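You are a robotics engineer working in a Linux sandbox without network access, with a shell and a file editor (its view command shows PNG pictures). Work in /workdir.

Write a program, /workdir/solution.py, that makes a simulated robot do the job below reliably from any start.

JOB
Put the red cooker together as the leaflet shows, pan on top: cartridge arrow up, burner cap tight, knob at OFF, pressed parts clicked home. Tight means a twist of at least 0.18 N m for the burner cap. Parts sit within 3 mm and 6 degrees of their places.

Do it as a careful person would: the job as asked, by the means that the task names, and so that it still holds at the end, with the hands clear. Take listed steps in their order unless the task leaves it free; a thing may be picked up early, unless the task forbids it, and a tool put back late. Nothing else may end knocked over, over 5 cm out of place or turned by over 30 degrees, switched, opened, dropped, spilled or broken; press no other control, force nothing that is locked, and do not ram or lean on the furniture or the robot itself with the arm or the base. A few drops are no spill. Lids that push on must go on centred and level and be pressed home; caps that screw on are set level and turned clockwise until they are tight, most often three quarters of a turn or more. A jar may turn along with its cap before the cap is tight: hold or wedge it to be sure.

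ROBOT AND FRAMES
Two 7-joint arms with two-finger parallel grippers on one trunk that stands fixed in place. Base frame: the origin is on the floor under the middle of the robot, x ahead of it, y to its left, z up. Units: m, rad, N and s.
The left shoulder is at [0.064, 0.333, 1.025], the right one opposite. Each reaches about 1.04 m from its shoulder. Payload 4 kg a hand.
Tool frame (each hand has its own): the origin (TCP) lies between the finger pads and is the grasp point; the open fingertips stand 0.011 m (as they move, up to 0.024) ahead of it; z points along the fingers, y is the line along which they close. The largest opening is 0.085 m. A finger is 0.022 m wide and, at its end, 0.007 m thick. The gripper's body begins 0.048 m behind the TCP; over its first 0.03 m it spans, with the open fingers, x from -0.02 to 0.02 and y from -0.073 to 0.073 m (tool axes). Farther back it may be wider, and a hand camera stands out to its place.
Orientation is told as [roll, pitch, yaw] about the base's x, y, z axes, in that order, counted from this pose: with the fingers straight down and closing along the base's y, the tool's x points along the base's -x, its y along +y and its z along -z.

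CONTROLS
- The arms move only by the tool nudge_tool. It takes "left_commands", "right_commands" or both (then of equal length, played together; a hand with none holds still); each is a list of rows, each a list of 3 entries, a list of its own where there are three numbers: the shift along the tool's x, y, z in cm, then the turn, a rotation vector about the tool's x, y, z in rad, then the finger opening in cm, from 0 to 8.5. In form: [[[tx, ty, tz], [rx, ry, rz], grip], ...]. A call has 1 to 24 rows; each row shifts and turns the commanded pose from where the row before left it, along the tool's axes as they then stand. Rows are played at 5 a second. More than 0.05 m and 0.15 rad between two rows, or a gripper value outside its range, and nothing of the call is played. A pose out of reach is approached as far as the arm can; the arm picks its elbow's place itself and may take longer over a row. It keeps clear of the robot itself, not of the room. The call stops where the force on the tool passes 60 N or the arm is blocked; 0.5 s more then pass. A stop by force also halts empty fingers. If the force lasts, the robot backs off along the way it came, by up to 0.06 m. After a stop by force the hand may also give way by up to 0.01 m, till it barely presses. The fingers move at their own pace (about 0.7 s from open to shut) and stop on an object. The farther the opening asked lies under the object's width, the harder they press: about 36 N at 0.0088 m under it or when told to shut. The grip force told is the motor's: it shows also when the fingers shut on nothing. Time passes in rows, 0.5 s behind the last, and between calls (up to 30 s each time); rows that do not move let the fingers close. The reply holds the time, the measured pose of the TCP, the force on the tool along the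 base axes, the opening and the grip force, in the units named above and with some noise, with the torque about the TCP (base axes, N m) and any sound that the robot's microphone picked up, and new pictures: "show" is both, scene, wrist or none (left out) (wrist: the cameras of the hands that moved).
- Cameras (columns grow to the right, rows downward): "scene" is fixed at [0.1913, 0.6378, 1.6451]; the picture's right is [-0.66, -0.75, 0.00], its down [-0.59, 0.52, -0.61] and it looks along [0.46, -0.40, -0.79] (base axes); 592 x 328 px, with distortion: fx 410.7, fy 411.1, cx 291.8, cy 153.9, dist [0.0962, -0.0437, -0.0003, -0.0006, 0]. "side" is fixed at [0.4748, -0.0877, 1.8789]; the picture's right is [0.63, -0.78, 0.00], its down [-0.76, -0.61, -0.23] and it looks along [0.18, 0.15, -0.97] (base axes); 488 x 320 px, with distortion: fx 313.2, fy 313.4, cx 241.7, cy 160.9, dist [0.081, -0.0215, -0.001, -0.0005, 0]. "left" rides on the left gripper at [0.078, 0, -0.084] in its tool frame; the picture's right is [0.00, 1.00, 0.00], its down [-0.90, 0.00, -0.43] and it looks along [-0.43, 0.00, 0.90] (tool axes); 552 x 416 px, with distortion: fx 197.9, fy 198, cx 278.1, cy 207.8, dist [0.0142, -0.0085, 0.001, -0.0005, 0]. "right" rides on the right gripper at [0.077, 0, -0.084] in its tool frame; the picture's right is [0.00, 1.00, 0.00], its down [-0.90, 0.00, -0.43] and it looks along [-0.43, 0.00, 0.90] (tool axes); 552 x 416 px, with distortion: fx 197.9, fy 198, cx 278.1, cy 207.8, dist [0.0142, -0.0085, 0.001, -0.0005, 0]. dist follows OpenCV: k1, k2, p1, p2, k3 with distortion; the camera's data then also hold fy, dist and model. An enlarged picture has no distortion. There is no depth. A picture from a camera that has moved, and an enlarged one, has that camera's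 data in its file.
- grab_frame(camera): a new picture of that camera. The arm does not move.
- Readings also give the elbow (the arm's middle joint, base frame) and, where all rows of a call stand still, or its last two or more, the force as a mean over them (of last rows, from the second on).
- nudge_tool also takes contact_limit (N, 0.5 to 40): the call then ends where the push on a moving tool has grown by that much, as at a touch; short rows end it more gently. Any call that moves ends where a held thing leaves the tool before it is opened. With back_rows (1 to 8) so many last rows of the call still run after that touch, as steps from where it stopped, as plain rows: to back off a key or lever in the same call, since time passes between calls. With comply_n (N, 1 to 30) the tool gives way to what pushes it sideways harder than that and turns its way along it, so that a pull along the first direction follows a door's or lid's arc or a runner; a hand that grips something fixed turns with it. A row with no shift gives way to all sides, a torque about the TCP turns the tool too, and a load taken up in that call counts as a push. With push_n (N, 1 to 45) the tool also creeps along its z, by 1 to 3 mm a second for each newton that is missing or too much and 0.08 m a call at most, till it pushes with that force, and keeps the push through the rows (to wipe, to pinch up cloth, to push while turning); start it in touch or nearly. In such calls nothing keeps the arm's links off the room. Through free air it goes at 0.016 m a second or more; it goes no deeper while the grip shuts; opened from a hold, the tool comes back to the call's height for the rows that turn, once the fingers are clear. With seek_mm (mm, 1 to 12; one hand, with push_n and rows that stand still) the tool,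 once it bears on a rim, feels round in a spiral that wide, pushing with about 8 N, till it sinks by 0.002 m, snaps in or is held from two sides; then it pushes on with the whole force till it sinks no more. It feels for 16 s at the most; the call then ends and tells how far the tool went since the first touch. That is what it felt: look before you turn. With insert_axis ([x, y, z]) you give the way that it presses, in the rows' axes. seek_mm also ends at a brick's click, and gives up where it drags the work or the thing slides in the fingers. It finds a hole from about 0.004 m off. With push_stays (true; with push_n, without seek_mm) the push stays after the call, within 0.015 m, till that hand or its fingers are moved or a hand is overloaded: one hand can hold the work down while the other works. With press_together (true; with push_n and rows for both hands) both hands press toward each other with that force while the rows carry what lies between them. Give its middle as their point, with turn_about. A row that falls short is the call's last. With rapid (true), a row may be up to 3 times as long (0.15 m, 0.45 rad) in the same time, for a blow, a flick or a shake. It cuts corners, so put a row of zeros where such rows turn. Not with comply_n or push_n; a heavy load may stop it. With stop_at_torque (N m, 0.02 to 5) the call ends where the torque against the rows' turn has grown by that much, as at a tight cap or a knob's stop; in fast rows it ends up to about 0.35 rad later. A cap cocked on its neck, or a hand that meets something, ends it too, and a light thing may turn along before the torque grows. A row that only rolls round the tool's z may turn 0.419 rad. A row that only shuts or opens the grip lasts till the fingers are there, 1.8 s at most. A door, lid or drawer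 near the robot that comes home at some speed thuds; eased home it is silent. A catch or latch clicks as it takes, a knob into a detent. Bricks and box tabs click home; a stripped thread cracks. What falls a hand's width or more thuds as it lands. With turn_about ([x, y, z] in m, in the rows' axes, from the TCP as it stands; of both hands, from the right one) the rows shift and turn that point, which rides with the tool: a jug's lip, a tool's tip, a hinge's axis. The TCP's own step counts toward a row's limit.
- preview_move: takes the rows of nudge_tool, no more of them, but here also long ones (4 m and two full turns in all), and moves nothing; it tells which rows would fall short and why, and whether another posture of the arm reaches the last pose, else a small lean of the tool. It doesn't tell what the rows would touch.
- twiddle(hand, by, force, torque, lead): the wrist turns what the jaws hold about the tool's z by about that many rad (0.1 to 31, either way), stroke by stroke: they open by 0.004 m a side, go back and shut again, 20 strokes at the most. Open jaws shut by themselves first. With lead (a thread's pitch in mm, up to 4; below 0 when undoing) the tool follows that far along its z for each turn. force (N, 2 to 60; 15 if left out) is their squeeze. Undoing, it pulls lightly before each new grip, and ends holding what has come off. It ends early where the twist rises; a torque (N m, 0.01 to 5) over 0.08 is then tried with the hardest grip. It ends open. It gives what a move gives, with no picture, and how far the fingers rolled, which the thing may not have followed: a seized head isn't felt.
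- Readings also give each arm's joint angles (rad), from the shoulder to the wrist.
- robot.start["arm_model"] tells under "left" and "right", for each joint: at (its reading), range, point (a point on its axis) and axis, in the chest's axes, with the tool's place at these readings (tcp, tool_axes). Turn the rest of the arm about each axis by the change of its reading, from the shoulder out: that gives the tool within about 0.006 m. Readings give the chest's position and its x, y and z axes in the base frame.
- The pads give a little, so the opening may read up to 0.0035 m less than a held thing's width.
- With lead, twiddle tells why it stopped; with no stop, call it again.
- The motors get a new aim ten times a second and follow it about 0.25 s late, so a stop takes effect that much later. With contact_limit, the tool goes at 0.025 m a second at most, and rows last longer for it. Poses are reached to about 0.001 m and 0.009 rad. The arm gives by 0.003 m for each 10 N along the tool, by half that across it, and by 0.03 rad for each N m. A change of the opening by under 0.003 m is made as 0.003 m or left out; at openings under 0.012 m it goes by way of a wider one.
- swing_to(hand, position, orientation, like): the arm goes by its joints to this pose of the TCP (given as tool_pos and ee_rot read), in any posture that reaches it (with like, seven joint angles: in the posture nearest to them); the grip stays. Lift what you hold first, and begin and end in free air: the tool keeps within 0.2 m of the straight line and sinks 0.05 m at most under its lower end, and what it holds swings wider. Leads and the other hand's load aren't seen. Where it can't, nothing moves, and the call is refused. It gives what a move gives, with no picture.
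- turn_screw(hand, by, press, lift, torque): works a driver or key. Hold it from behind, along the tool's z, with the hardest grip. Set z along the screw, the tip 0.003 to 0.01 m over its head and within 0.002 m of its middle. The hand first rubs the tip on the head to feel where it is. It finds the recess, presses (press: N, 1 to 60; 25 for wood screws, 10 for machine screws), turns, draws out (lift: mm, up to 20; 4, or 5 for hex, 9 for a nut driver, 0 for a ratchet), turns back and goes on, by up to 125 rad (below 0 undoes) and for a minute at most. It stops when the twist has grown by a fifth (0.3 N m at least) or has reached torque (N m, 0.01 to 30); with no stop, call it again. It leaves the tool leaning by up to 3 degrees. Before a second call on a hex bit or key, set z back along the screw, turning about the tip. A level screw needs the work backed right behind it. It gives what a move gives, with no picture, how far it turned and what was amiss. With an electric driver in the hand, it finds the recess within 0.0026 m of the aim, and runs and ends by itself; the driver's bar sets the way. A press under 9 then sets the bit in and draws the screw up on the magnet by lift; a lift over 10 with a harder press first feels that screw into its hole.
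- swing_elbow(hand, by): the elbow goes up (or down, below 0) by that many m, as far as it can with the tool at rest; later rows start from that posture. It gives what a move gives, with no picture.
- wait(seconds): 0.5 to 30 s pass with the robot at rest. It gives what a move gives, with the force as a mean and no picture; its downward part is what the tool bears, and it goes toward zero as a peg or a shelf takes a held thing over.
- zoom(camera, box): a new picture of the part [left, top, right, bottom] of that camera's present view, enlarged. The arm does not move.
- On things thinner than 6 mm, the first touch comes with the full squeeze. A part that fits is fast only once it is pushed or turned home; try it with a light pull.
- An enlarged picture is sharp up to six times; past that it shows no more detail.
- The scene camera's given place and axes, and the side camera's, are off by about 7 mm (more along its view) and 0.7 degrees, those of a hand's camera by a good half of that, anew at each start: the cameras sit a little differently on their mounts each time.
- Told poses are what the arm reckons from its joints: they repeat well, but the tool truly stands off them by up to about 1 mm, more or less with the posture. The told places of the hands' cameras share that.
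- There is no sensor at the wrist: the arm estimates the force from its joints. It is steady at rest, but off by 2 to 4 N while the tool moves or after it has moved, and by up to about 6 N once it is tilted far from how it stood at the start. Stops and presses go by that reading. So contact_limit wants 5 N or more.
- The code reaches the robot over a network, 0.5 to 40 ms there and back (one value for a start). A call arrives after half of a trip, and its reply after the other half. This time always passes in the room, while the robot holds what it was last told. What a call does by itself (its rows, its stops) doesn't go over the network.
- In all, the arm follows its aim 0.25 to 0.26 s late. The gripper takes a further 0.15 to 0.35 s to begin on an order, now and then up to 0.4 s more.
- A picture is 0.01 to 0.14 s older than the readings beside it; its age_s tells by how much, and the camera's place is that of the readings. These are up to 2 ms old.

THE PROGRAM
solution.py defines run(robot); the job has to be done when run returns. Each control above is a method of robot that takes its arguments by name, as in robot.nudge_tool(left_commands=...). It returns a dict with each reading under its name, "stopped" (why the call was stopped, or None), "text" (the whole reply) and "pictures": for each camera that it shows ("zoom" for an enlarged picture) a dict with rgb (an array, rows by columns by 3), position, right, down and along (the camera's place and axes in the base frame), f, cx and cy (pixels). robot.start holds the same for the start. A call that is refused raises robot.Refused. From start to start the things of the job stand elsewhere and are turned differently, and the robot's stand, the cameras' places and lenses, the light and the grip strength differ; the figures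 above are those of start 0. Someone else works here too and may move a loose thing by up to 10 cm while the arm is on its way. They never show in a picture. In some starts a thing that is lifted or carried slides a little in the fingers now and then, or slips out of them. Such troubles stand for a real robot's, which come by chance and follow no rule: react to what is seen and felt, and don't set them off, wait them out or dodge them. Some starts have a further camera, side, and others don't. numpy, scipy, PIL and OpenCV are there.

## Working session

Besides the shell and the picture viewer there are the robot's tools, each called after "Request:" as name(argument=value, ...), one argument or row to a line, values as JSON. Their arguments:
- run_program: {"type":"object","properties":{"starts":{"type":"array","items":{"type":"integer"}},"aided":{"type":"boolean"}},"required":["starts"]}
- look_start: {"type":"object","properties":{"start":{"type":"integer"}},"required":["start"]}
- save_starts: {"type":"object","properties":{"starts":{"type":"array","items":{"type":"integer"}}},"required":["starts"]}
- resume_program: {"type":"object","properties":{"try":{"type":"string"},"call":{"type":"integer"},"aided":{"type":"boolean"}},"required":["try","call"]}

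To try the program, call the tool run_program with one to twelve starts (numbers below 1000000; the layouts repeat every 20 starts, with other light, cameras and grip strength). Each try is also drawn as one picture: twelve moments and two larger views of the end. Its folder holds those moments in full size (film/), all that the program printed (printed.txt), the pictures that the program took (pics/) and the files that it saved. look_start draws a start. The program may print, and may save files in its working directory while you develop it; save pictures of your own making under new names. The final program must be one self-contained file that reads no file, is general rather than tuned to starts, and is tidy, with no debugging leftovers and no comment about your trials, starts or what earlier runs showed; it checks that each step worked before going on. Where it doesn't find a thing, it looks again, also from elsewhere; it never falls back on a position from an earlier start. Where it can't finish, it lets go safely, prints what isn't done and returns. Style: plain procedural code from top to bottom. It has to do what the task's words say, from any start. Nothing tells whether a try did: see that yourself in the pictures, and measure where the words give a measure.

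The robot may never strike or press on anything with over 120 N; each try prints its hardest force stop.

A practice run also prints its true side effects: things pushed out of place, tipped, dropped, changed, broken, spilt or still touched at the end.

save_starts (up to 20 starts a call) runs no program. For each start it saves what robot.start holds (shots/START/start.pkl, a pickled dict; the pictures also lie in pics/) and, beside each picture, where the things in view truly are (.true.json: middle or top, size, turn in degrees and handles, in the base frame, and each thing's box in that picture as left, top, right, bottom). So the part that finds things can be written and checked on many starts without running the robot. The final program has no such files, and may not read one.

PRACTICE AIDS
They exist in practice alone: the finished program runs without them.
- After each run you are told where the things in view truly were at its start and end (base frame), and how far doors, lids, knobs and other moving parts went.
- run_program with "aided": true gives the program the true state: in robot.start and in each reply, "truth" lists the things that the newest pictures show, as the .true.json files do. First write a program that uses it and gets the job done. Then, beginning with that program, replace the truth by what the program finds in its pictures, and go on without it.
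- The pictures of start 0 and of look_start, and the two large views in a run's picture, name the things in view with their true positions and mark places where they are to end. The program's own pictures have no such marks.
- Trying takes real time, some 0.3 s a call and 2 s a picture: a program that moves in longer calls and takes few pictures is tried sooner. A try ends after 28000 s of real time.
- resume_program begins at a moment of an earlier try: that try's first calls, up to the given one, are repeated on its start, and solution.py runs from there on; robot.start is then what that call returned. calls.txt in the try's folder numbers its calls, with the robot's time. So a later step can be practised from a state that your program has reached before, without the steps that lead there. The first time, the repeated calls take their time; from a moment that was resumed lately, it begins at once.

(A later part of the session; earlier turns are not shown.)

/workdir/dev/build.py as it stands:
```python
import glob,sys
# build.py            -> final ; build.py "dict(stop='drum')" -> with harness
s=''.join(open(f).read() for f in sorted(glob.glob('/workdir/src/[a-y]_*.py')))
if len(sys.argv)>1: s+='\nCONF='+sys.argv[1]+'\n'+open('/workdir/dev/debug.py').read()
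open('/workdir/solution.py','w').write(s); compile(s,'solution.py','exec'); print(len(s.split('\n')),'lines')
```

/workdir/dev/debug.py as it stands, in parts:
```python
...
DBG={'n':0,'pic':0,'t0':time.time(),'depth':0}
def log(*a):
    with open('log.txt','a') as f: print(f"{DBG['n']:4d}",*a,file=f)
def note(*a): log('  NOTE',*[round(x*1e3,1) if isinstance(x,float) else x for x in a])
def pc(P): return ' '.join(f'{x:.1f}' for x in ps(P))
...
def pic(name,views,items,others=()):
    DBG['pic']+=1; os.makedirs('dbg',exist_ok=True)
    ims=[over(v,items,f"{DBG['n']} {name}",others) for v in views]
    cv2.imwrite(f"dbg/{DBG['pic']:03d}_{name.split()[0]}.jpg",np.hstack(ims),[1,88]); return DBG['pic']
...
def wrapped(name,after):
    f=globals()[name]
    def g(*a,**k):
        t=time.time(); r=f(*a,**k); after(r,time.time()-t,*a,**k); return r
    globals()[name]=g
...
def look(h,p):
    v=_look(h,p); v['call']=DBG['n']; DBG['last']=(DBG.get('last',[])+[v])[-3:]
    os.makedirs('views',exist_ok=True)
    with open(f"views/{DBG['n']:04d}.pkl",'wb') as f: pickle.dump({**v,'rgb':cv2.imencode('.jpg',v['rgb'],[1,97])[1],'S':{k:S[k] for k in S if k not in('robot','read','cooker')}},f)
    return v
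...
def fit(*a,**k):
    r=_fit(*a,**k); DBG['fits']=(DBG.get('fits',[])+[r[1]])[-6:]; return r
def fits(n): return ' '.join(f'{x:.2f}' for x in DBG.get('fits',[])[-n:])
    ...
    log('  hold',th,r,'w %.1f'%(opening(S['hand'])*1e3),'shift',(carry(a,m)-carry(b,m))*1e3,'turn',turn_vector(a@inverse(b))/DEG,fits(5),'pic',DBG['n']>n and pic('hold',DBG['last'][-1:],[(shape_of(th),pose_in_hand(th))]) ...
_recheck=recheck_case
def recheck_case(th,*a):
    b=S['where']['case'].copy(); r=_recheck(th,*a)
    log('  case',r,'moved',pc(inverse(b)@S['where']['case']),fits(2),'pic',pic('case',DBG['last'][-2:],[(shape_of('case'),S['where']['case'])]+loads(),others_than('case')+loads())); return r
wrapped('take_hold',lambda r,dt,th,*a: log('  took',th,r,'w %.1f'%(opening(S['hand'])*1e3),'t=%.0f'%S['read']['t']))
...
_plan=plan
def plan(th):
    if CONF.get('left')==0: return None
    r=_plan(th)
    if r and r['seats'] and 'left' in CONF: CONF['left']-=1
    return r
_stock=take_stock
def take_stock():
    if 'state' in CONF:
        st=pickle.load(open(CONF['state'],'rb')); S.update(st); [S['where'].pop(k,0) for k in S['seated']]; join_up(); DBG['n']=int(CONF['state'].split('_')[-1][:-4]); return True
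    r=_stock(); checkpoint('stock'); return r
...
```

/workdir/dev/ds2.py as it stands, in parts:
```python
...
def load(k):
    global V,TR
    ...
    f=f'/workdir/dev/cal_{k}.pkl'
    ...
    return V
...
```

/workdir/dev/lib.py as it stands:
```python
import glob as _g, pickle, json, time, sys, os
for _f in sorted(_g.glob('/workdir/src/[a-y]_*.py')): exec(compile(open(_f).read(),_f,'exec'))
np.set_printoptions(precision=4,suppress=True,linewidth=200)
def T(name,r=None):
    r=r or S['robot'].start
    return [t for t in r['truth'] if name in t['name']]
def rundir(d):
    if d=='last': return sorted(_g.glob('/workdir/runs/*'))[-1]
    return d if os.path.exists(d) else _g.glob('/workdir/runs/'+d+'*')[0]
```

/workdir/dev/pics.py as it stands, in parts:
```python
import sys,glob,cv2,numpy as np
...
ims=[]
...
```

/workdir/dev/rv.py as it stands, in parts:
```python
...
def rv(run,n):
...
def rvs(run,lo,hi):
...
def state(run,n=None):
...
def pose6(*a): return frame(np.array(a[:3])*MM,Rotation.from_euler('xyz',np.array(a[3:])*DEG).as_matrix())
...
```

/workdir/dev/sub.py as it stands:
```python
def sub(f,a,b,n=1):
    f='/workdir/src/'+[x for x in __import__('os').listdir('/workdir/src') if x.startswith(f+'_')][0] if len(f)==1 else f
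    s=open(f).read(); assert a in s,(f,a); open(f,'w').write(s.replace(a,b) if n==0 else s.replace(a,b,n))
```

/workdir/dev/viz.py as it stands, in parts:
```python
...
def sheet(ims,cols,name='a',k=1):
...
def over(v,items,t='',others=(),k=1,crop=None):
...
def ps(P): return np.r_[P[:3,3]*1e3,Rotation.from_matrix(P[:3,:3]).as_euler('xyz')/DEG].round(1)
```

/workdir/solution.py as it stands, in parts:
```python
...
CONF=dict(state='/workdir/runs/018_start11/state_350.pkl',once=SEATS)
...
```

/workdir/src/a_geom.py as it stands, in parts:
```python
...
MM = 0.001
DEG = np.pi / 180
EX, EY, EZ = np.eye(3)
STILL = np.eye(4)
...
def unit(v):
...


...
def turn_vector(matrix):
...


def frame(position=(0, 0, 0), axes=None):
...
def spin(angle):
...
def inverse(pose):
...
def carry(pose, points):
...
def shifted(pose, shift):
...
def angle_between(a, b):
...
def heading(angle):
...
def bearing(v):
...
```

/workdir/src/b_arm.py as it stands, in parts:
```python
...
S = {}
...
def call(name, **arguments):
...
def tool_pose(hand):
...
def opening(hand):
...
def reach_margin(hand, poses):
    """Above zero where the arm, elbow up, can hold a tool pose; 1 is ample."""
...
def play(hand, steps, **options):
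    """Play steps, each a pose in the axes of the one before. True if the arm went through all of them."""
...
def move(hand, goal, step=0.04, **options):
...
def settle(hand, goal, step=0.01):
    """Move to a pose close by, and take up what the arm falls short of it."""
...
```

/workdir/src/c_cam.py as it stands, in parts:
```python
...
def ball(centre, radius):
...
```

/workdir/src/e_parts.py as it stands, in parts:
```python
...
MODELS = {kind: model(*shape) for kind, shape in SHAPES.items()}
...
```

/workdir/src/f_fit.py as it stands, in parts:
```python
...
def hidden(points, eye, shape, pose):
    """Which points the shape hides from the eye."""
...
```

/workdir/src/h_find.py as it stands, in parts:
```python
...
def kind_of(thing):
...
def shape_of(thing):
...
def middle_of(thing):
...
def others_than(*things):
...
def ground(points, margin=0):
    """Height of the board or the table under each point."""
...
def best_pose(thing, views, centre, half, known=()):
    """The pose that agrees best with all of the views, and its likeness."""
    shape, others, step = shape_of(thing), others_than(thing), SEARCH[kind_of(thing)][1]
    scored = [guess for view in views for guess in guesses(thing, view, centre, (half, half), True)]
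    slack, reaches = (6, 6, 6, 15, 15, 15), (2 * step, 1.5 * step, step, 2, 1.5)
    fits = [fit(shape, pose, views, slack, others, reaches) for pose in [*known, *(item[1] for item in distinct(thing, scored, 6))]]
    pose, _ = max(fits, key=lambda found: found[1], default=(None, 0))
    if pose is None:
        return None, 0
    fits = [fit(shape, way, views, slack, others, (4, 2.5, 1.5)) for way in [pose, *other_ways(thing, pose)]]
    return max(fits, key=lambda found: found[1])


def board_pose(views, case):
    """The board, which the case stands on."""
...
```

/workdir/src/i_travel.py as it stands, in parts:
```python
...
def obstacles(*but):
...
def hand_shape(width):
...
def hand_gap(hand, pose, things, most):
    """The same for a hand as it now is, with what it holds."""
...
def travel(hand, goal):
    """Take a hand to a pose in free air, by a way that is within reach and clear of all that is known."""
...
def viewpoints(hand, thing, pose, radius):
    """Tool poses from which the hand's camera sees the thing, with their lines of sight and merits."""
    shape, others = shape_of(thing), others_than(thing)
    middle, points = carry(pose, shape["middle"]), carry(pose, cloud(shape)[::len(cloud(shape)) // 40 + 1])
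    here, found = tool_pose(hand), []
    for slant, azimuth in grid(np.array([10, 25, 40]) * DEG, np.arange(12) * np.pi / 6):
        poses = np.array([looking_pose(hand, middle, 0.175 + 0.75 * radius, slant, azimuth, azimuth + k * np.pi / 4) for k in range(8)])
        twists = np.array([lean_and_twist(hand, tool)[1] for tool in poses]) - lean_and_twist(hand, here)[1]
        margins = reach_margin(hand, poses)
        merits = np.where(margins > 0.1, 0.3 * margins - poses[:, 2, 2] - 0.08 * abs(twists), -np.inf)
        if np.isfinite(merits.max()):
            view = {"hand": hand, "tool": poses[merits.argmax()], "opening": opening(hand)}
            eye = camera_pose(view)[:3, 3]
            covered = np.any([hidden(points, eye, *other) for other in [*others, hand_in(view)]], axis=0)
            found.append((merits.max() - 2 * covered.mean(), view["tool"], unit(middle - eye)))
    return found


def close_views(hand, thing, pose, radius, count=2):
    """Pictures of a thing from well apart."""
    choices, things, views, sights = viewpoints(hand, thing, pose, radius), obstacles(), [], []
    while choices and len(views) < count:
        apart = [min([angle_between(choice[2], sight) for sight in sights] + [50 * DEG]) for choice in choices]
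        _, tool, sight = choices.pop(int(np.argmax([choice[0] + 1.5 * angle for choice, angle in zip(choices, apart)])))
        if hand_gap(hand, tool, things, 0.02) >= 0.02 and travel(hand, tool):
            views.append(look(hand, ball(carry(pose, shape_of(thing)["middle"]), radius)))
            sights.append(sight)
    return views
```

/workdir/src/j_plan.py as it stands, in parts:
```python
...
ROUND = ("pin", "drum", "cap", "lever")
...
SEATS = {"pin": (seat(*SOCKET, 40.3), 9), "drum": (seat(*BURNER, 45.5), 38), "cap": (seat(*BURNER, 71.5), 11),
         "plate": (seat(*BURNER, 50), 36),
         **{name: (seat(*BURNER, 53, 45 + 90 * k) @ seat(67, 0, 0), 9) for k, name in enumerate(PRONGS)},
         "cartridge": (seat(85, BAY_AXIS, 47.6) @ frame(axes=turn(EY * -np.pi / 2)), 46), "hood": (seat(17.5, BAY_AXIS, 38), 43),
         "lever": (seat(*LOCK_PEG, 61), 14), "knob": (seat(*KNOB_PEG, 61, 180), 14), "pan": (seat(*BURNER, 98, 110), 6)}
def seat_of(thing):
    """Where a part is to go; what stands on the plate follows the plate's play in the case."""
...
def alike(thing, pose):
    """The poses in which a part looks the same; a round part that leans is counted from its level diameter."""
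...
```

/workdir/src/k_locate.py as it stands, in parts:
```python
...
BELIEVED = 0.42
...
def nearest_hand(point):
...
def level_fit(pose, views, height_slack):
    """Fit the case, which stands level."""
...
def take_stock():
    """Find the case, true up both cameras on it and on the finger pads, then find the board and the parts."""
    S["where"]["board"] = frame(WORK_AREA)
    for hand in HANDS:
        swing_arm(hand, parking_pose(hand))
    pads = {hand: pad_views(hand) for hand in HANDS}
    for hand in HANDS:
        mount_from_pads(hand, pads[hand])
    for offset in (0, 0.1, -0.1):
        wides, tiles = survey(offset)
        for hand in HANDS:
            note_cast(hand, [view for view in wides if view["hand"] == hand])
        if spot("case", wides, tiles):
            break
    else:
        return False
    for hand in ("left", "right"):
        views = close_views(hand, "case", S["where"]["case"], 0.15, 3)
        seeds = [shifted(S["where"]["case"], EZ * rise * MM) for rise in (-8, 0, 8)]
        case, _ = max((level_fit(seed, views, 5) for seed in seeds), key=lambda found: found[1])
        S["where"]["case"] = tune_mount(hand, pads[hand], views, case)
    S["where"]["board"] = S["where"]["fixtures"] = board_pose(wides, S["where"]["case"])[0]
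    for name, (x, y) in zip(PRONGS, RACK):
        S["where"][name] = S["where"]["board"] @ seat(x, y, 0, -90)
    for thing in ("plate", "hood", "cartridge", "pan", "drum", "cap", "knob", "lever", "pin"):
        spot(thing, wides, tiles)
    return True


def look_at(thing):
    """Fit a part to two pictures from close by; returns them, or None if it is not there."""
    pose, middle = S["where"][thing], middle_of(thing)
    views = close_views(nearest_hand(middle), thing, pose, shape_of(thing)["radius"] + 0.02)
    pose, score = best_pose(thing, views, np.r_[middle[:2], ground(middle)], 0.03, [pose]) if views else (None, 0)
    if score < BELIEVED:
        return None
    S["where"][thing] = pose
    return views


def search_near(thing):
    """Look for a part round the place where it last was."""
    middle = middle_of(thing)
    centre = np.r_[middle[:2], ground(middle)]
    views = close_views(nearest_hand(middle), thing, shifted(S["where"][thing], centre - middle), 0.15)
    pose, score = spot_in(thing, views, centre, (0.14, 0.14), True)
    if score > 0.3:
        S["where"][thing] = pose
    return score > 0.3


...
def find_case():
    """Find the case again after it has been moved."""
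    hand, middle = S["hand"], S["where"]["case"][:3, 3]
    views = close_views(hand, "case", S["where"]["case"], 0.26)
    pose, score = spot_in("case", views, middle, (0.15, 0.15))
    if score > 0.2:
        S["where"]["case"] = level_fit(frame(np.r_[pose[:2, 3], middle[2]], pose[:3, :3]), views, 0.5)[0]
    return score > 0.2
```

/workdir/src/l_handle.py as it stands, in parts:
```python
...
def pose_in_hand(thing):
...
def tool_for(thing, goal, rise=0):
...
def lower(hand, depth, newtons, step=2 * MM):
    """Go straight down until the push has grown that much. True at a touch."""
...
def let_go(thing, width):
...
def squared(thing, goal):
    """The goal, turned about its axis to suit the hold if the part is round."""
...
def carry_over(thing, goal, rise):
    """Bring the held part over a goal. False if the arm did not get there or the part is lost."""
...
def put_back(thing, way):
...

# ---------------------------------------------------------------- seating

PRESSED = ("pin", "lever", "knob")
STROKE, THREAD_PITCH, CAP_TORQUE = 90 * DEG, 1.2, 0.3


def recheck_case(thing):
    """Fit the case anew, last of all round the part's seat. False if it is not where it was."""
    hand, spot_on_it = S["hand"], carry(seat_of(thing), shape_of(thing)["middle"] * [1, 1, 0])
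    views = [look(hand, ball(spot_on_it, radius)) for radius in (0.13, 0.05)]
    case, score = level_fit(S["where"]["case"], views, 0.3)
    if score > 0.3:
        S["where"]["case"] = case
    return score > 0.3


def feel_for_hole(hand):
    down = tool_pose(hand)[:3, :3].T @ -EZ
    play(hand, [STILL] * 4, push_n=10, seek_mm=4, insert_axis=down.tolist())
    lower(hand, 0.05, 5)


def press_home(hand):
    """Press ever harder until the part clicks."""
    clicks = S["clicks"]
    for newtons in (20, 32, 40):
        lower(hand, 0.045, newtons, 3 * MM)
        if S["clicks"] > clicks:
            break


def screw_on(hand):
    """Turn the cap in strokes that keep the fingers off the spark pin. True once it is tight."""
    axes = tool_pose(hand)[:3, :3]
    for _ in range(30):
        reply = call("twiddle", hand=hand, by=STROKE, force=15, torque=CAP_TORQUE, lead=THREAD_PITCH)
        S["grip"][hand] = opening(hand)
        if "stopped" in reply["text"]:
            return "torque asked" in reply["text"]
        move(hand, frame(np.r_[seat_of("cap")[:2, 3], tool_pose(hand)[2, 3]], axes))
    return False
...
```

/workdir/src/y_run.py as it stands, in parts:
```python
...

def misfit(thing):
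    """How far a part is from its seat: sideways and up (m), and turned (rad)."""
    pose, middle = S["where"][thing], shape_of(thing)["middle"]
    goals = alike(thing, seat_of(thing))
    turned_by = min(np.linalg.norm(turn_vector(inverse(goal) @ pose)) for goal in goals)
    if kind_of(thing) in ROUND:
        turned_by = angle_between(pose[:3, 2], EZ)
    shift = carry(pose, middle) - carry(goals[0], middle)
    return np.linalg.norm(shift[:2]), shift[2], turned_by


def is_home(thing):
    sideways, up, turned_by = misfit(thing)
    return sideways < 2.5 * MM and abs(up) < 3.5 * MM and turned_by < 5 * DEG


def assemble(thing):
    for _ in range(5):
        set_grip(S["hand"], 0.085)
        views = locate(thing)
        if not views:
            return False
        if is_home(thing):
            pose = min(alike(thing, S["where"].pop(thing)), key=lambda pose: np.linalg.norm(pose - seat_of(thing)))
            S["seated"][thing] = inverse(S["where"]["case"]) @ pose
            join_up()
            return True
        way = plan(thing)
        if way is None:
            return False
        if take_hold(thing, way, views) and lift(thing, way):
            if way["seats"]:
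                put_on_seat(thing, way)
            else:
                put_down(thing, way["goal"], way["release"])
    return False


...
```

```bash
cd /workdir && dev/lg 019_11 | cut -c1-170; python3 dev/pics.py 3 0.9 019_11:1,$(ls runs/019_start11/dbg | tail -1 | cut -c1-3),2
```

```text
 355 best hood 782.6 -168.2 750.9 -0.3 -0.2 174.0 |case 98.0 -242.1 -1.3 -0.3 -0.2 173.5 0.76 0.70 1s pic 1
 355 PLAN hood ('right', 'rest 726.2 -181.4 752.0 0.0 0.0 -90.0', 'cost 6.7', 'tilt 12', 'w 15/31/31', 'lean 12') 0s
 363 took hood True w 16.0 t=718
 364 {cl14} F [-0.1 1.7 -2.5] w 16.0 | 
 365 hold hood True w 16.0 shift [-0.1 0.2 -0.2] turn [-0. -0.2 -0.1] 0.77 0.78 0.78 0.78 0.71 pic 2
 367 hold hood True w 16.0 shift [ 0. 0. -0.] turn [-0. 0. -0.1] 0.74 0.74 0.74 0.74 0.74 pic 3
 369 {cl5} F [-0.6 0.1 0.8] w 16.0 | row 6 : TOUCH
 376 best hood 726.6 -181.5 751.1 0.3 0.3 -90.0 |case 41.8 -254.9 -1.0 0.3 0.4 -90.5 0.73 0.69 1s pic 4
 376 PLAN hood ('right', 'seat', 'cost 0.4', 'tilt 12', 'w 15/31/31', 'lean 12') 0s
 379 took hood False w 31.4 t=744
 384 best hood 724.0 -146.5 750.5 -0.3 3.1 -88.7 |case 39.6 -219.9 -1.7 -0.3 3.1 -89.2 0.12 0.12 1s pic 5
 388 spot hood 784.5 -238.1 749.9 0.5 -1.0 -89.5 0.82 1s
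 392 best hood 783.3 -237.0 750.8 -0.3 -0.2 -89.5 |case 98.1 -310.9 -1.4 -0.3 -0.2 -90.0 0.71 0.66 1s pic 6
 392 ===== hood False call 392 t=766 real 359
 392 END real 359
```

View /workdir/v/a.jpg

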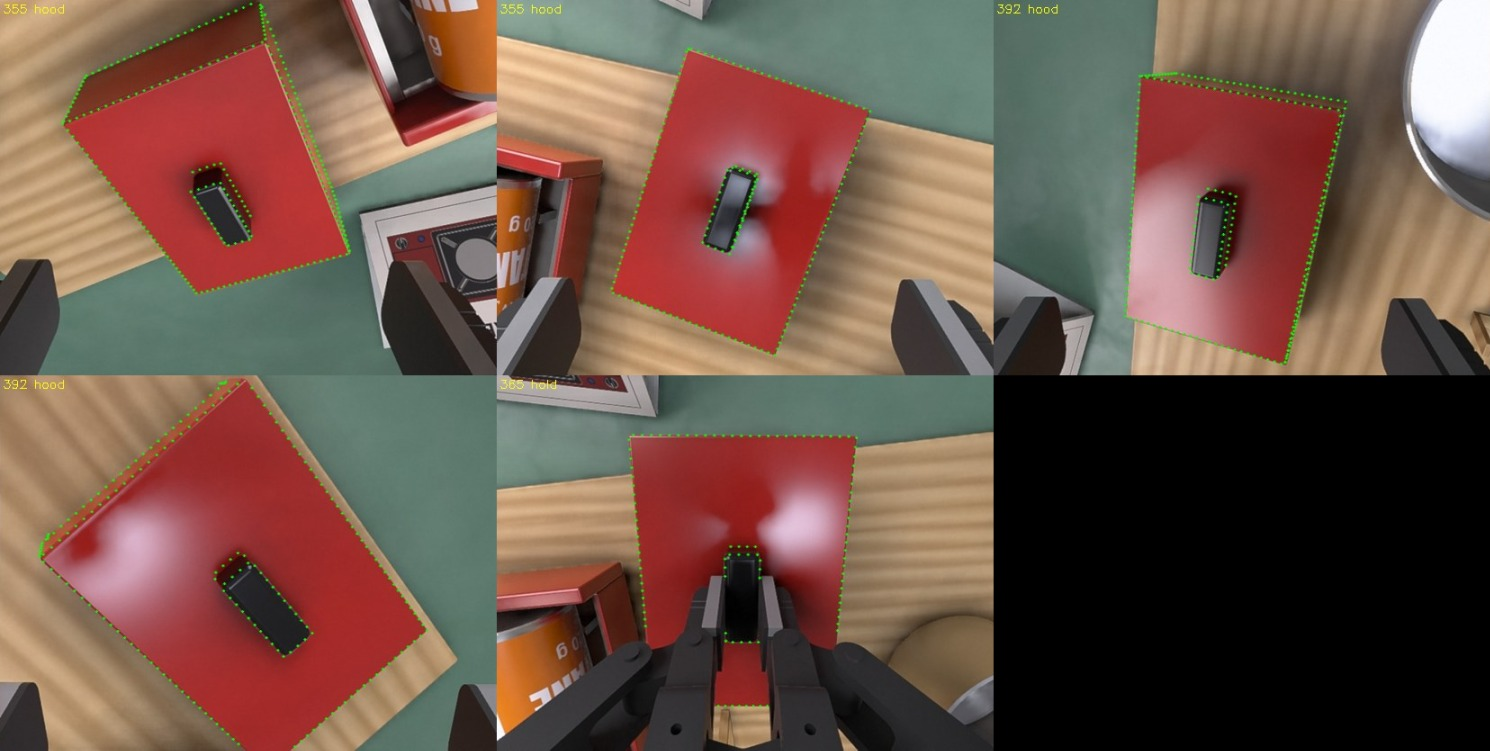

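```bash
cd /workdir && python3 - <<'EOF'
exec(open('/workdir/dev/sub.py').read())
sub('dev/debug.py','''    r=_plan(th)
    if r and r['seats'] and 'left' in CONF: CONF['left']-=1
    return r
''','''    return _plan(th)
def _tried(r,dt,*a):
    if 'left' in CONF: CONF['left']-=1
wrapped('put_on_seat',_tried)
''')
EOF
python3 dev/build.py "dict(state='/workdir/runs/019_start11/state_392.pkl',once=SEATS)"
```

```text
1708 lines
```

Request:
resume_program(
  try="019_start11",
  call=392,
)

```text
start 11: the program ran to its end; ended at 849 s after 54 calls; force stops 0; side effects: none; picture: runs/020_start11/film.png
truly, at the start (base frame, m): red cooker case middle [0.682, 0.073, 0.794], turned -89.0 degrees; burner drum middle [0.578, 0.556, 0.76], turned 89.0 degrees; square drip plate middle [0.716, 0.48, 0.759], turned -92.0 degrees; pan prong middle [0.81, 0.285, 0.777], turned -89.0 degrees; pan prong middle [0.765, 0.285, 0.777], turned -89.0 degrees; pan prong middle [0.72, 0.284, 0.777], turned -89.0 degrees; pan prong middle [0.675, 0.284, 0.777], turned -89.0 degrees; short orange cartridge middle [0.599, -0.186, 0.786], turned -179.0 degrees; cartridge hood middle [0.783, -0.168, 0.783], turned 84.0 degrees; little custard pan middle [0.655, -0.391, 0.801], turned -90.0 degrees; spark pin middle [0.519, 0.102, 0.758], turned 147.0 degrees; burner cap middle [0.569, 0.412, 0.76], turned -89.0 degrees; pointer knob middle [0.53, 0.276, 0.766], turned -43.0 degrees; lever grip middle [0.494, 0.209, 0.749], turned 20.0 degrees
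truly, at the end (base frame, m): red cooker case middle [0.683, 0.073, 0.794], turned -89.0 degrees; burner drum middle [0.682, 0.128, 0.811], turned 60.0 degrees; square drip plate middle [0.684, 0.127, 0.809], turned -89.0 degrees; pan prong middle [0.732, 0.08, 0.83], turned -45.0 degrees; pan prong middle [0.637, 0.078, 0.83], turned -134.0 degrees; pan prong middle [0.637, 0.173, 0.83], turned 136.0 degrees; pan prong middle [0.731, 0.174, 0.83], turned 46.0 degrees; short orange cartridge middle [0.702, -0.022, 0.8], turned 91.0 degrees; cartridge hood middle [0.701, -0.024, 0.827], turned -90.0 degrees; little custard pan middle [0.655, -0.392, 0.801], turned -90.0 degrees; spark pin middle [0.646, 0.127, 0.812], turned -123.0 degrees; burner cap middle [0.682, 0.128, 0.832], turned -95.0 degrees; pointer knob middle [0.531, 0.276, 0.766], turned -43.0 degrees; lever grip middle [0.494, 0.209, 0.749], turned 20.0 degrees; cooker board middle [0.683, 0.078, 0.763], turned -89.0 degrees; cooker leaflet middle [1.024, 0.07, 0.873], turned -102.0 degrees
['hood FAILED']
```

```bash
cd /workdir && dev/lg 020_11 | cut -c1-170; python3 dev/pics.py 3 0.9 020_11:$(ls runs/020_start11/dbg | tail -2 | cut -c1-3 | paste -sd,),1
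```

```text
 397 best hood 784.0 -236.6 750.9 0.1 0.3 -89.4 |case 98.9 -310.6 -1.2 0.1 0.3 -89.9 0.77 0.68 1s pic 1
 397 PLAN hood ('right', 'rest 726.3 -196.4 752.0 0.0 0.0 -90.0', 'cost 7.8', 'tilt 12', 'w 15/31/31', 'lean 12') 0s
 405 took hood True w 16.0 t=786
 406 {cl14} F [ 0.3 0.8 -0.7] w 16.0 | 
 407 hold hood True w 16.0 shift [-0.3 -0.1 0.1] turn [ 0.1 -0.5 -0. ] 0.76 0.76 0.76 0.76 0.76 pic 2
 409 hold hood True w 16.0 shift [0. 0. 0.] turn [ 0.1 -0. -0. ] 0.77 0.77 0.77 0.77 0.77 pic 3
 413 {cl5} F [ 0.9 -0.6 0.3] w 16.0 | row 6 : TOUCH
 420 best hood 726.0 -195.8 750.8 0.3 0.3 -89.8 |case 41.2 -269.2 -1.4 0.3 0.3 -90.3 0.74 0.70 1s pic 4
 420 PLAN hood ('right', 'seat', 'cost 0.3', 'tilt 12', 'w 15/31/31', 'lean 12') 0s
 428 took hood True w 16.0 t=820
 429 {cl14} F [ 0.3 -1.7 -2.3] w 16.0 | 
 430 hold hood True w 16.0 shift [-0.3 0.1 0.1] turn [-0. -0.2 0.2] 0.71 0.72 0.72 0.72 0.72 pic 5
 433 hold hood True w 16.0 shift [ 0.2 -0.2 -0.4] turn [-0.1 0.3 -0.1] 0.71 0.72 0.72 0.72 0.72 pic 6
 435 case True moved 0.3 -1.4 -0.1 -0.0 0.0 -0.1 0.72 0.49 pic 7
 439 {cl6} F [ 0.3 0.2 -0.8] w 16.0 | row 18 : TOUCH
 439 NOTE touch hood 7.7
 446 best hood 700.6 -26.3 794.7 3.7 -0.2 -179.6 |case 17.2 -98.1 42.8 3.7 -0.2 -180.0 0.82 0.82 1s pic 8
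 446 home? hood False [ 1.1 4.7 180. ]
 446 ===== hood False call 446 t=849 real 143
 446 END real 143
```

View /workdir/v/a.jpg

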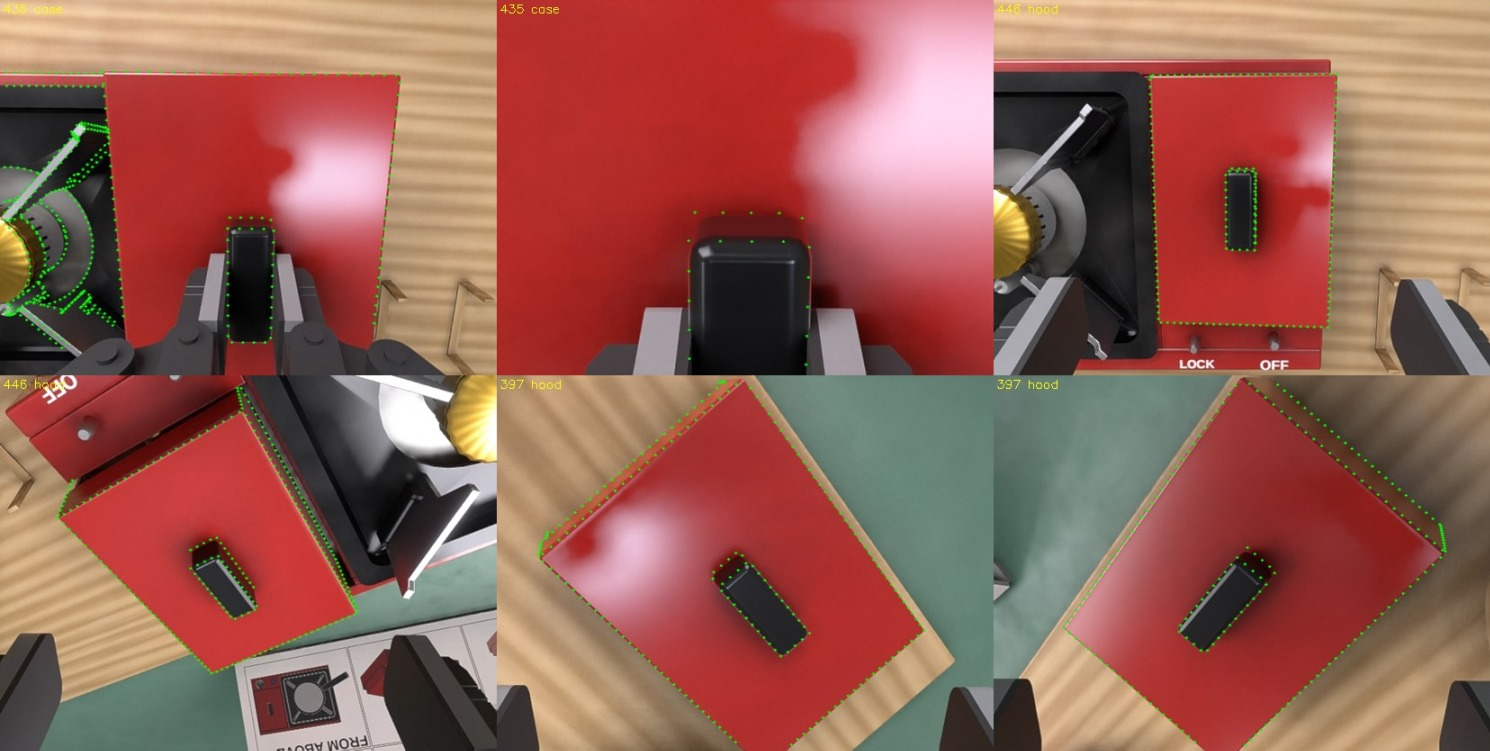

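```bash
cd /workdir && cat > /tmp/a.py <<'EOF'
exec(open('/workdir/dev/rv.py').read())
vs=rvs('020_11',440,446); print([v['call'] for v in vs]); C=S['where']['case']
print('let go',ps(inverse(C)@S['where']['hood']),'case',ps(C))
for k,P in S['seated'].items(): print(k,ps(inverse(SEATS[k][0])@P))
H,sc=fit(MODELS['hood'],pose6(700.6,-26.3,794.7,3.7,-0.2,-179.6)@spin(np.pi),vs,(3,3,3,5,5,5),others_than('hood'),(3,2,1.5)); print(ps(H),sc)
S['where']['hood']=H
for s in (vs,vs[:1],vs[1:]):
    C2,sc=level_fit(C,s,0.5); print(ps(C2),sc,ps(inverse(C2)@H))
v=rv('020_11',433); print(ps(S['held']['hood'])); 
a=[over(v,[(MODELS['hood'],v['tool']@S['held']['hood'])],k=1.3)]+[over(w,[(shape_of('case'),C2),(MODELS['hood'],H)],others=[(MODELS['hood'],H),(shape_of('case'),C2)],k=1.3) for w in vs[:1]]
sheet(a,2)
EOF
python3 /tmp/a.py; grep -A12 "^##### 439" runs/020_start11/replies.txt | cut -c1-150
```

```text
[444, 446]
let go [ 17.1 -95.   45.7   0.1   0.3  -0.1] case [682.8  71.7 752.   -0.   -0.    0.4]
pin [ 1.1  0.1  0.5 -0.1 -0.  -3.8]
drum [   1.1   -0.     0.1    0.    -0.  -158.6]
cap [  -0.5   -0.1    1.7   -0.    -0.7 -151.2]
plate [ 1.1  0.6  0.5 -0.   0.2  0.2]
prong 1 [ 1.1 -0.1  0.2 -0.1 -0.   0.1]
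prong 2 [-1.1 -1.5  0.6 -0.1  0.2  0.2]
prong 3 [-0.1  0.9  0.7  0.   0.   0. ]
prong 4 [ 1.9  1.4 -0.5 -0.3 -0.2 -0.3]
cartridge [ 0.8 -0.7 -0.9 -0.   0.  -0. ]
[700.4 -26.3 794.8  -3.7   0.2   0.4] 0.8174122207257433
[683.3  71.9 751.5   0.   -0.    0.3] 0.5185417537378495 [ 16.6 -98.4  43.3  -3.7   0.2   0.1]
[682.6  71.6 751.7  -0.   -0.    0.3] 0.5393053180629078 [ 17.4 -98.   43.1  -3.7   0.2   0.1]
[683.5  72.  751.4   0.   -0.    0.3] 0.4843464680525007 [ 16.4 -98.4  43.4  -3.7   0.2   0.1]
[-11.    0.1  73.7 180.  -12.2   0.2]
##### 439 nudge_tool {'right_commands': 20, 'contact_limit': 6} 
 t: 837.6
left_tool_pos: [0.4503, 0.5496, 1.082]
left_ee_rot: [0.003, -0.005, -3.138]
left_contact_force: [1.1, 0.5, 0.8]
left_wrist_torque: [0.02, -0.08, -0.16]
left_width: 0.0851
left_grip_force: 0.1
left_joint angles: [-0.401, 0.33, 0.166, 1.344, -0.054, 1.478, 0.562]
left_elbow: [0.184, 0.3892, 1.4229]
right_tool_pos: [0.6962, -0.0236, 0.8717]
right_ee_rot: [-0.003, 0.203, -3.135]
right_contact_force: [0.3, 0.2, -0.8]
```

View /workdir/v/a.jpg

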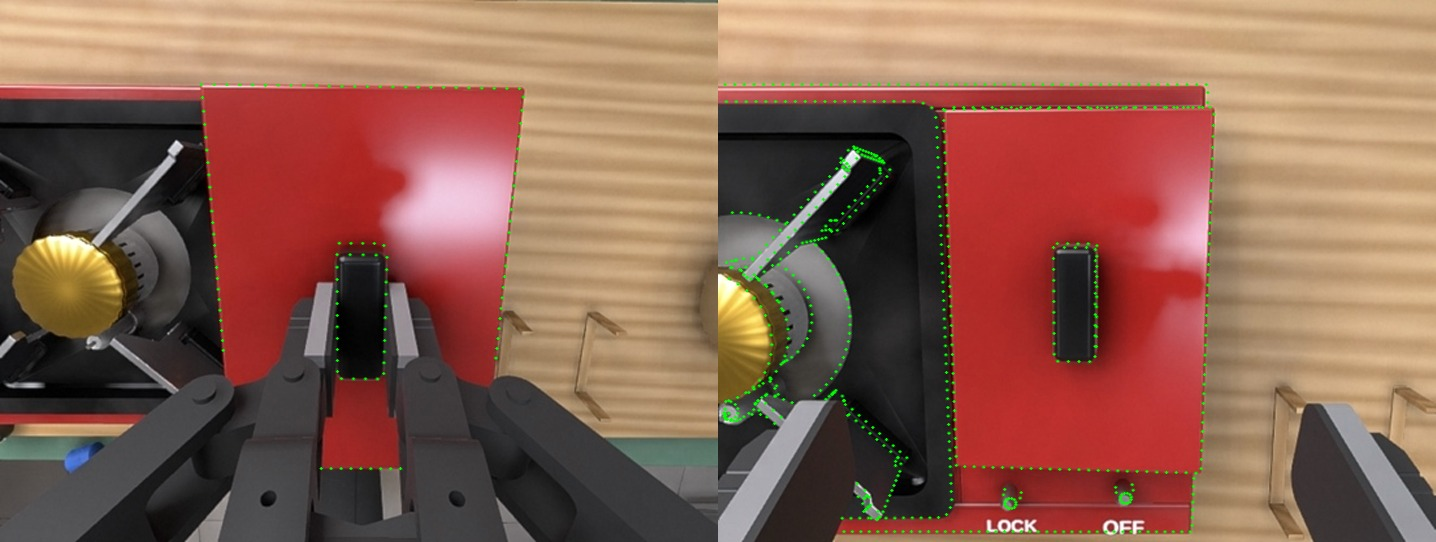

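```bash
cd /workdir && python3 - <<'EOF'
exec(open('/workdir/dev/sub.py').read())
sub('i','''def close_views(hand, thing, pose, radius, count=2):
    """Pictures of a thing from well apart."""
    choices, things, views, sights = viewpoints(hand, thing, pose, radius), obstacles(), [], []
    while choices and len(views) < count:
''','''def close_views(hand, thing, pose, radii, count=2):
    """Pictures of a thing from well apart, from each place one for each of the radii."""
    choices, things, views, sights = viewpoints(hand, thing, pose, radii[0]), obstacles(), [], []
    while choices and len(sights) < count:
''')
sub('i','''            views.append(look(hand, ball(carry(pose, shape_of(thing)["middle"]), radius)))
''','''            views += [look(hand, ball(carry(pose, shape_of(thing)["middle"]), radius)) for radius in radii]
''')
sub('i','''            found.append((merits.max() - 2 * covered.mean(), view["tool"], unit(middle - eye)))
''','''            end_on = abs(unit(middle - eye) @ pose[:3, 0]) * (thing == "hood")
            found.append((merits.max() - 2 * covered.mean() + 2 * end_on, view["tool"], unit(middle - eye)))
''')
sub('k','S["where"]["case"], 0.15, 3)','S["where"]["case"], [0.15], 3)')
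sub('k','centre - middle), 0.15)','centre - middle), [0.15])')
sub('k','S["where"]["case"], 0.26)','S["where"]["case"], [0.26])')
sub('k','''    """Fit a part to two pictures from close by; returns them, or None if it is not there."""
    pose, middle = S["where"][thing], middle_of(thing)
    views = close_views(nearest_hand(middle), thing, pose, shape_of(thing)["radius"] + 0.02)
    pose, score = best_pose(thing, views, np.r_[middle[:2], ground(middle)], 0.03, [pose]) if views else (None, 0)
    if score < BELIEVED:
        return None
    S["where"][thing] = pose
    return views
''','''    """Fit a part to two pictures from close by, and the case too if it is on it. None if the part is not there."""
    pose, middle = S["where"][thing], middle_of(thing)
    radii = [shape_of(thing)["radius"] + 0.02] + [0.15] * bool(misfit(thing)[0] < 0.02)
    views = close_views(nearest_hand(middle), thing, pose, radii)
    close = views[::len(radii)]
    pose, score = best_pose(thing, close, np.r_[middle[:2], ground(middle)], 0.03, [pose]) if views else (None, 0)
    if score < BELIEVED:
        return None
    S["where"][thing] = pose
    if len(radii) > 1:
        refit_case(views)
    return close
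''')
sub('k','''def take_stock():''','''def refit_case(views):
    """Fit the case anew. False if the pictures do not show it about where it was."""
    case, score = level_fit(S["where"]["case"], views, 0.5)
    if score > 0.3:
        S["where"]["case"] = case
    return score > 0.3


def misfit(thing):
    """How far a part is from its seat: sideways and up (m), and turned (rad)."""
    pose, middle = S["where"][thing], shape_of(thing)["middle"]
    goals = alike(thing, seat_of(thing))
    turned_by = min(np.linalg.norm(turn_vector(inverse(goal) @ pose)) for goal in goals)
    if kind_of(thing) in ROUND:
        turned_by = angle_between(pose[:3, 2], EZ)
    shift = carry(pose, middle) - carry(goals[0], middle)
    return np.linalg.norm(shift[:2]), shift[2], turned_by


def take_stock():''')
sub('h','''    return max(fits, key=lambda found: found[1])


def board_pose''','''    return max(fits, key=lambda found: found[1] + 0.02 * any(np.linalg.norm(found[0] - pose) < 0.5 for pose in known))


def board_pose''')
s=open('src/l_handle.py').read()
s=s[:s.index('# ---------------------------------------------------------------- seating')]+'''# ---------------------------------------------------------------- seating

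PRESSED = ("pin", "lever", "knob")
STROKE, THREAD_PITCH, CAP_TORQUE = 90 * DEG, 1.2, 0.3
# How far over its seat (mm) a part that has found its way in first meets resistance.
ENGAGES = {"pin": 5, "cap": 7, "lever": 8, "knob": 8}


def peeping_pose(thing, over):
    """A tool pose near `over` from which the camera sees most of the case past a large load."""
    hand, things, points = S["hand"], obstacles(), carry(S["where"]["case"], MODELS["case"]["points"])
    points = points[np.linalg.norm(points - carry(seat_of(thing), shape_of(thing)["middle"]), axis=1) < 0.14]

    def seen(tool):
        camera = tool @ S["mount"][hand]
        blocks = [(shape_of(thing), tool @ S["held"][thing]), (hand_shape(opening(hand)), tool), *others_than()]
        covered = np.any([hidden(points, camera[:3, 3] + 0.01 * camera[:3, 2], *block) for block in blocks], axis=0)
        return (~covered & (unit(points - camera[:3, 3]) @ camera[:3, 2] > 0.75)).sum()

    poses = [shifted(over, 0.09 * heading(k * np.pi / 4) + 0.03 * EZ) for k in range(8)]
    poses = [pose for pose in poses if reach_margin(hand, pose) > 0 and hand_gap(hand, pose, things, 0.012) >= 0.012]
    return max(poses + [over], key=seen)


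def bring_over_seat(thing, offset, rise):
    """Carry the part over its seat and see where the case is from there. False if either fails."""
    hand, goal, views = S["hand"], S["where"]["case"] @ offset, []
    middle = carry(goal, shape_of(thing)["middle"] * [1, 1, 0])
    large = shape_of(thing)["radius"] > 0.06
    if large and travel(hand, peeping_pose(thing, tool_for(thing, goal, rise))):
        views.append(look(hand, ball(middle, 0.14)))
    if not carry_over(thing, goal, rise):
        return False
    return refit_case(views + [look(hand, ball(middle, radius)) for radius in ([0.18] if large else [0.13, 0.05])])


def feel_for_hole(hand):
    down = tool_pose(hand)[:3, :3].T @ -EZ
    play(hand, [STILL] * 4, push_n=10, seek_mm=4, insert_axis=down.tolist())
    lower(hand, 0.05, 6)


def press_home(hand):
    """Press ever harder until the part clicks."""
    clicks = S["clicks"]
    for newtons in (20, 32, 40):
        lower(hand, 0.045, newtons, 3 * MM)
        if S["clicks"] > clicks:
            break


def screw_on(hand):
    """Turn the cap in strokes that keep the fingers off the spark pin. True once it is tight."""
    axes = tool_pose(hand)[:3, :3]
    for _ in range(30):
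        reply = call("twiddle", hand=hand, by=STROKE, force=15, torque=CAP_TORQUE, lead=THREAD_PITCH)
        S["grip"][hand] = opening(hand)
        if "stopped" in reply["text"]:
            return "torque asked" in reply["text"]
        move(hand, frame(np.r_[seat_of("cap")[:2, 3], tool_pose(hand)[2, 3]], axes))
    return False


def is_engaged(thing, goal):
    return pose_in_hand(thing)[2, 3] - goal[2, 3] < ENGAGES.get(thing, 2.5) * MM


def fasten(thing, way, clicks):
    """Press or screw home a part that stands on its seat, and let it go."""
    if thing in PRESSED and S["clicks"] == clicks:
        press_home(way["hand"])
    S["fast"][thing] = screw_on(way["hand"]) if thing == "cap" else thing not in PRESSED or S["clicks"] > clicks
    note("fastened", thing, S["fast"][thing], pose_in_hand(thing)[2, 3] - seat_of(thing)[2, 3])
    let_go(thing, way["release"])


def put_on_seat(thing, way):
    hand, rise, clicks = way["hand"], SEATS[thing][1] * MM, S["clicks"]
    offset = inverse(S["where"]["case"]) @ way["goal"]
    if thing == "cap":
        offset = SEATS[thing][0] @ spin(STROKE / 2 - bearing(way["grip"]["pose"][:3, 0]))
    ready = bring_over_seat(thing, offset, rise + 0.015)
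    if not (ready or thing in S["held"] and find_case() and bring_over_seat(thing, offset, rise + 0.015)):
        return thing in S["held"] and put_back(thing, way)
    goal = squared(thing, S["where"]["case"] @ offset)
    settle(hand, tool_for(thing, goal, rise + 4 * MM))
    lower(hand, rise + 0.012, 6, 3 * MM)
    note("touch", thing, pose_in_hand(thing)[2, 3] - goal[2, 3])
    if not is_engaged(thing, goal):
        feel_for_hole(hand)
        note("sought", thing, pose_in_hand(thing)[2, 3] - goal[2, 3], (pose_in_hand(thing) - goal)[:2, 3] * 1e3)
    fasten(thing, way, clicks)
'''
open('src/l_handle.py','w').write(s)
s=open('src/y_run.py').read()
s=s[:s.index('def misfit')]+s[s.index('def is_home'):]
open('src/y_run.py','w').write(s)
sub('y','''            pose = min(alike(thing, S["where"].pop(thing)), key=lambda pose: np.linalg.norm(pose - seat_of(thing)))
            S["seated"][thing] = inverse(S["where"]["case"]) @ pose
''','''            pose = min(alike(thing, S["where"].pop(thing)), key=lambda pose: np.linalg.norm(pose - seat_of(thing)))
            S["seated"][thing] = inverse(S["where"]["case"]) @ (pose if thing in LOOSE else seat_of(thing))
''')
sub('y','''def is_home''','''LOOSE = ("plate", "cartridge", "hood", "pan")


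def is_home''')
sub('dev/debug.py','''_recheck=recheck_case
def recheck_case(th,*a):
    b=S['where']['case'].copy(); r=_recheck(th,*a)
    log('  case',r,'moved',pc(inverse(b)@S['where']['case']),fits(2),'pic',pic('case',DBG['last'][-2:],''','''_recheck=refit_case
def refit_case(vs):
    b=S['where']['case'].copy(); r=_recheck(vs)
    log('  case',r,'moved',pc(inverse(b)@S['where']['case']),'to',(S['where']['case'][:3,3]*1e3),fits(1),'pic',pic('case',vs[-2:],''')
EOF
cat > /tmp/a.py <<'EOF'
exec(open('/workdir/dev/rv.py').read())
state('020_11',446); S['where']['hood']=S['where']['hood']@spin(np.pi)
S['seated']['plate']=SEATS['plate'][0]@pose6(0.8,-0.7,0,0,0,0)
for k in S['seated']:
    if k not in LOOSE: S['seated'][k]=inverse(S['where']['case'])@seat_of(k)
S.pop('cooker'); pickle.dump(dict(S),open('/workdir/st/state_446.pkl','wb'))
EOF
python3 /tmp/a.py; python3 dev/build.py "dict(state='/workdir/st/state_446.pkl',once=SEATS)"
```

```text
1745 lines
```

Request:
resume_program(
  try="020_start11",
  call=446,
)

```text
start 11: the program ran to its end; ended at 1077 s after 149 calls; force stops 0; side effects: none; picture: runs/021_start11/film.png
truly, at the start (base frame, m): red cooker case middle [0.682, 0.073, 0.794], turned -89.0 degrees; burner drum middle [0.578, 0.556, 0.76], turned 89.0 degrees; square drip plate middle [0.716, 0.48, 0.759], turned -92.0 degrees; pan prong middle [0.81, 0.285, 0.777], turned -89.0 degrees; pan prong middle [0.765, 0.285, 0.777], turned -89.0 degrees; pan prong middle [0.72, 0.284, 0.777], turned -89.0 degrees; pan prong middle [0.675, 0.284, 0.777], turned -89.0 degrees; short orange cartridge middle [0.599, -0.186, 0.786], turned -179.0 degrees; cartridge hood middle [0.783, -0.168, 0.783], turned 84.0 degrees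; little custard pan middle [0.655, -0.391, 0.801], turned -90.0 degrees; spark pin middle [0.519, 0.102, 0.758], turned 147.0 degrees; burner cap middle [0.569, 0.412, 0.76], turned -89.0 degrees; pointer knob middle [0.53, 0.276, 0.766], turned -43.0 degrees; lever grip middle [0.494, 0.209, 0.749], turned 20.0 degrees
truly, at the end (base frame, m): red cooker case middle [0.683, 0.073, 0.794], turned -89.0 degrees; burner drum middle [0.682, 0.128, 0.811], turned 60.0 degrees; square drip plate middle [0.684, 0.126, 0.809], turned -89.0 degrees; pan prong middle [0.732, 0.079, 0.83], turned -45.0 degrees; pan prong middle [0.637, 0.078, 0.83], turned -134.0 degrees; pan prong middle [0.637, 0.173, 0.83], turned 136.0 degrees; pan prong middle [0.731, 0.174, 0.83], turned 46.0 degrees; short orange cartridge middle [0.702, -0.022, 0.8], turned 91.0 degrees; cartridge hood middle [0.702, -0.021, 0.823], turned -89.0 degrees; little custard pan middle [0.655, -0.392, 0.801], turned -90.0 degrees; spark pin middle [0.646, 0.127, 0.812], turned -123.0 degrees; burner cap middle [0.682, 0.128, 0.832], turned -95.0 degrees; pointer knob middle [0.608, -0.045, 0.829], turned -87.0 degrees; lever grip middle [0.605, 0.007, 0.826], turned -128.0 degrees; cooker board middle [0.683, 0.078, 0.763], turned -89.0 degrees
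['knob FAILED']
```

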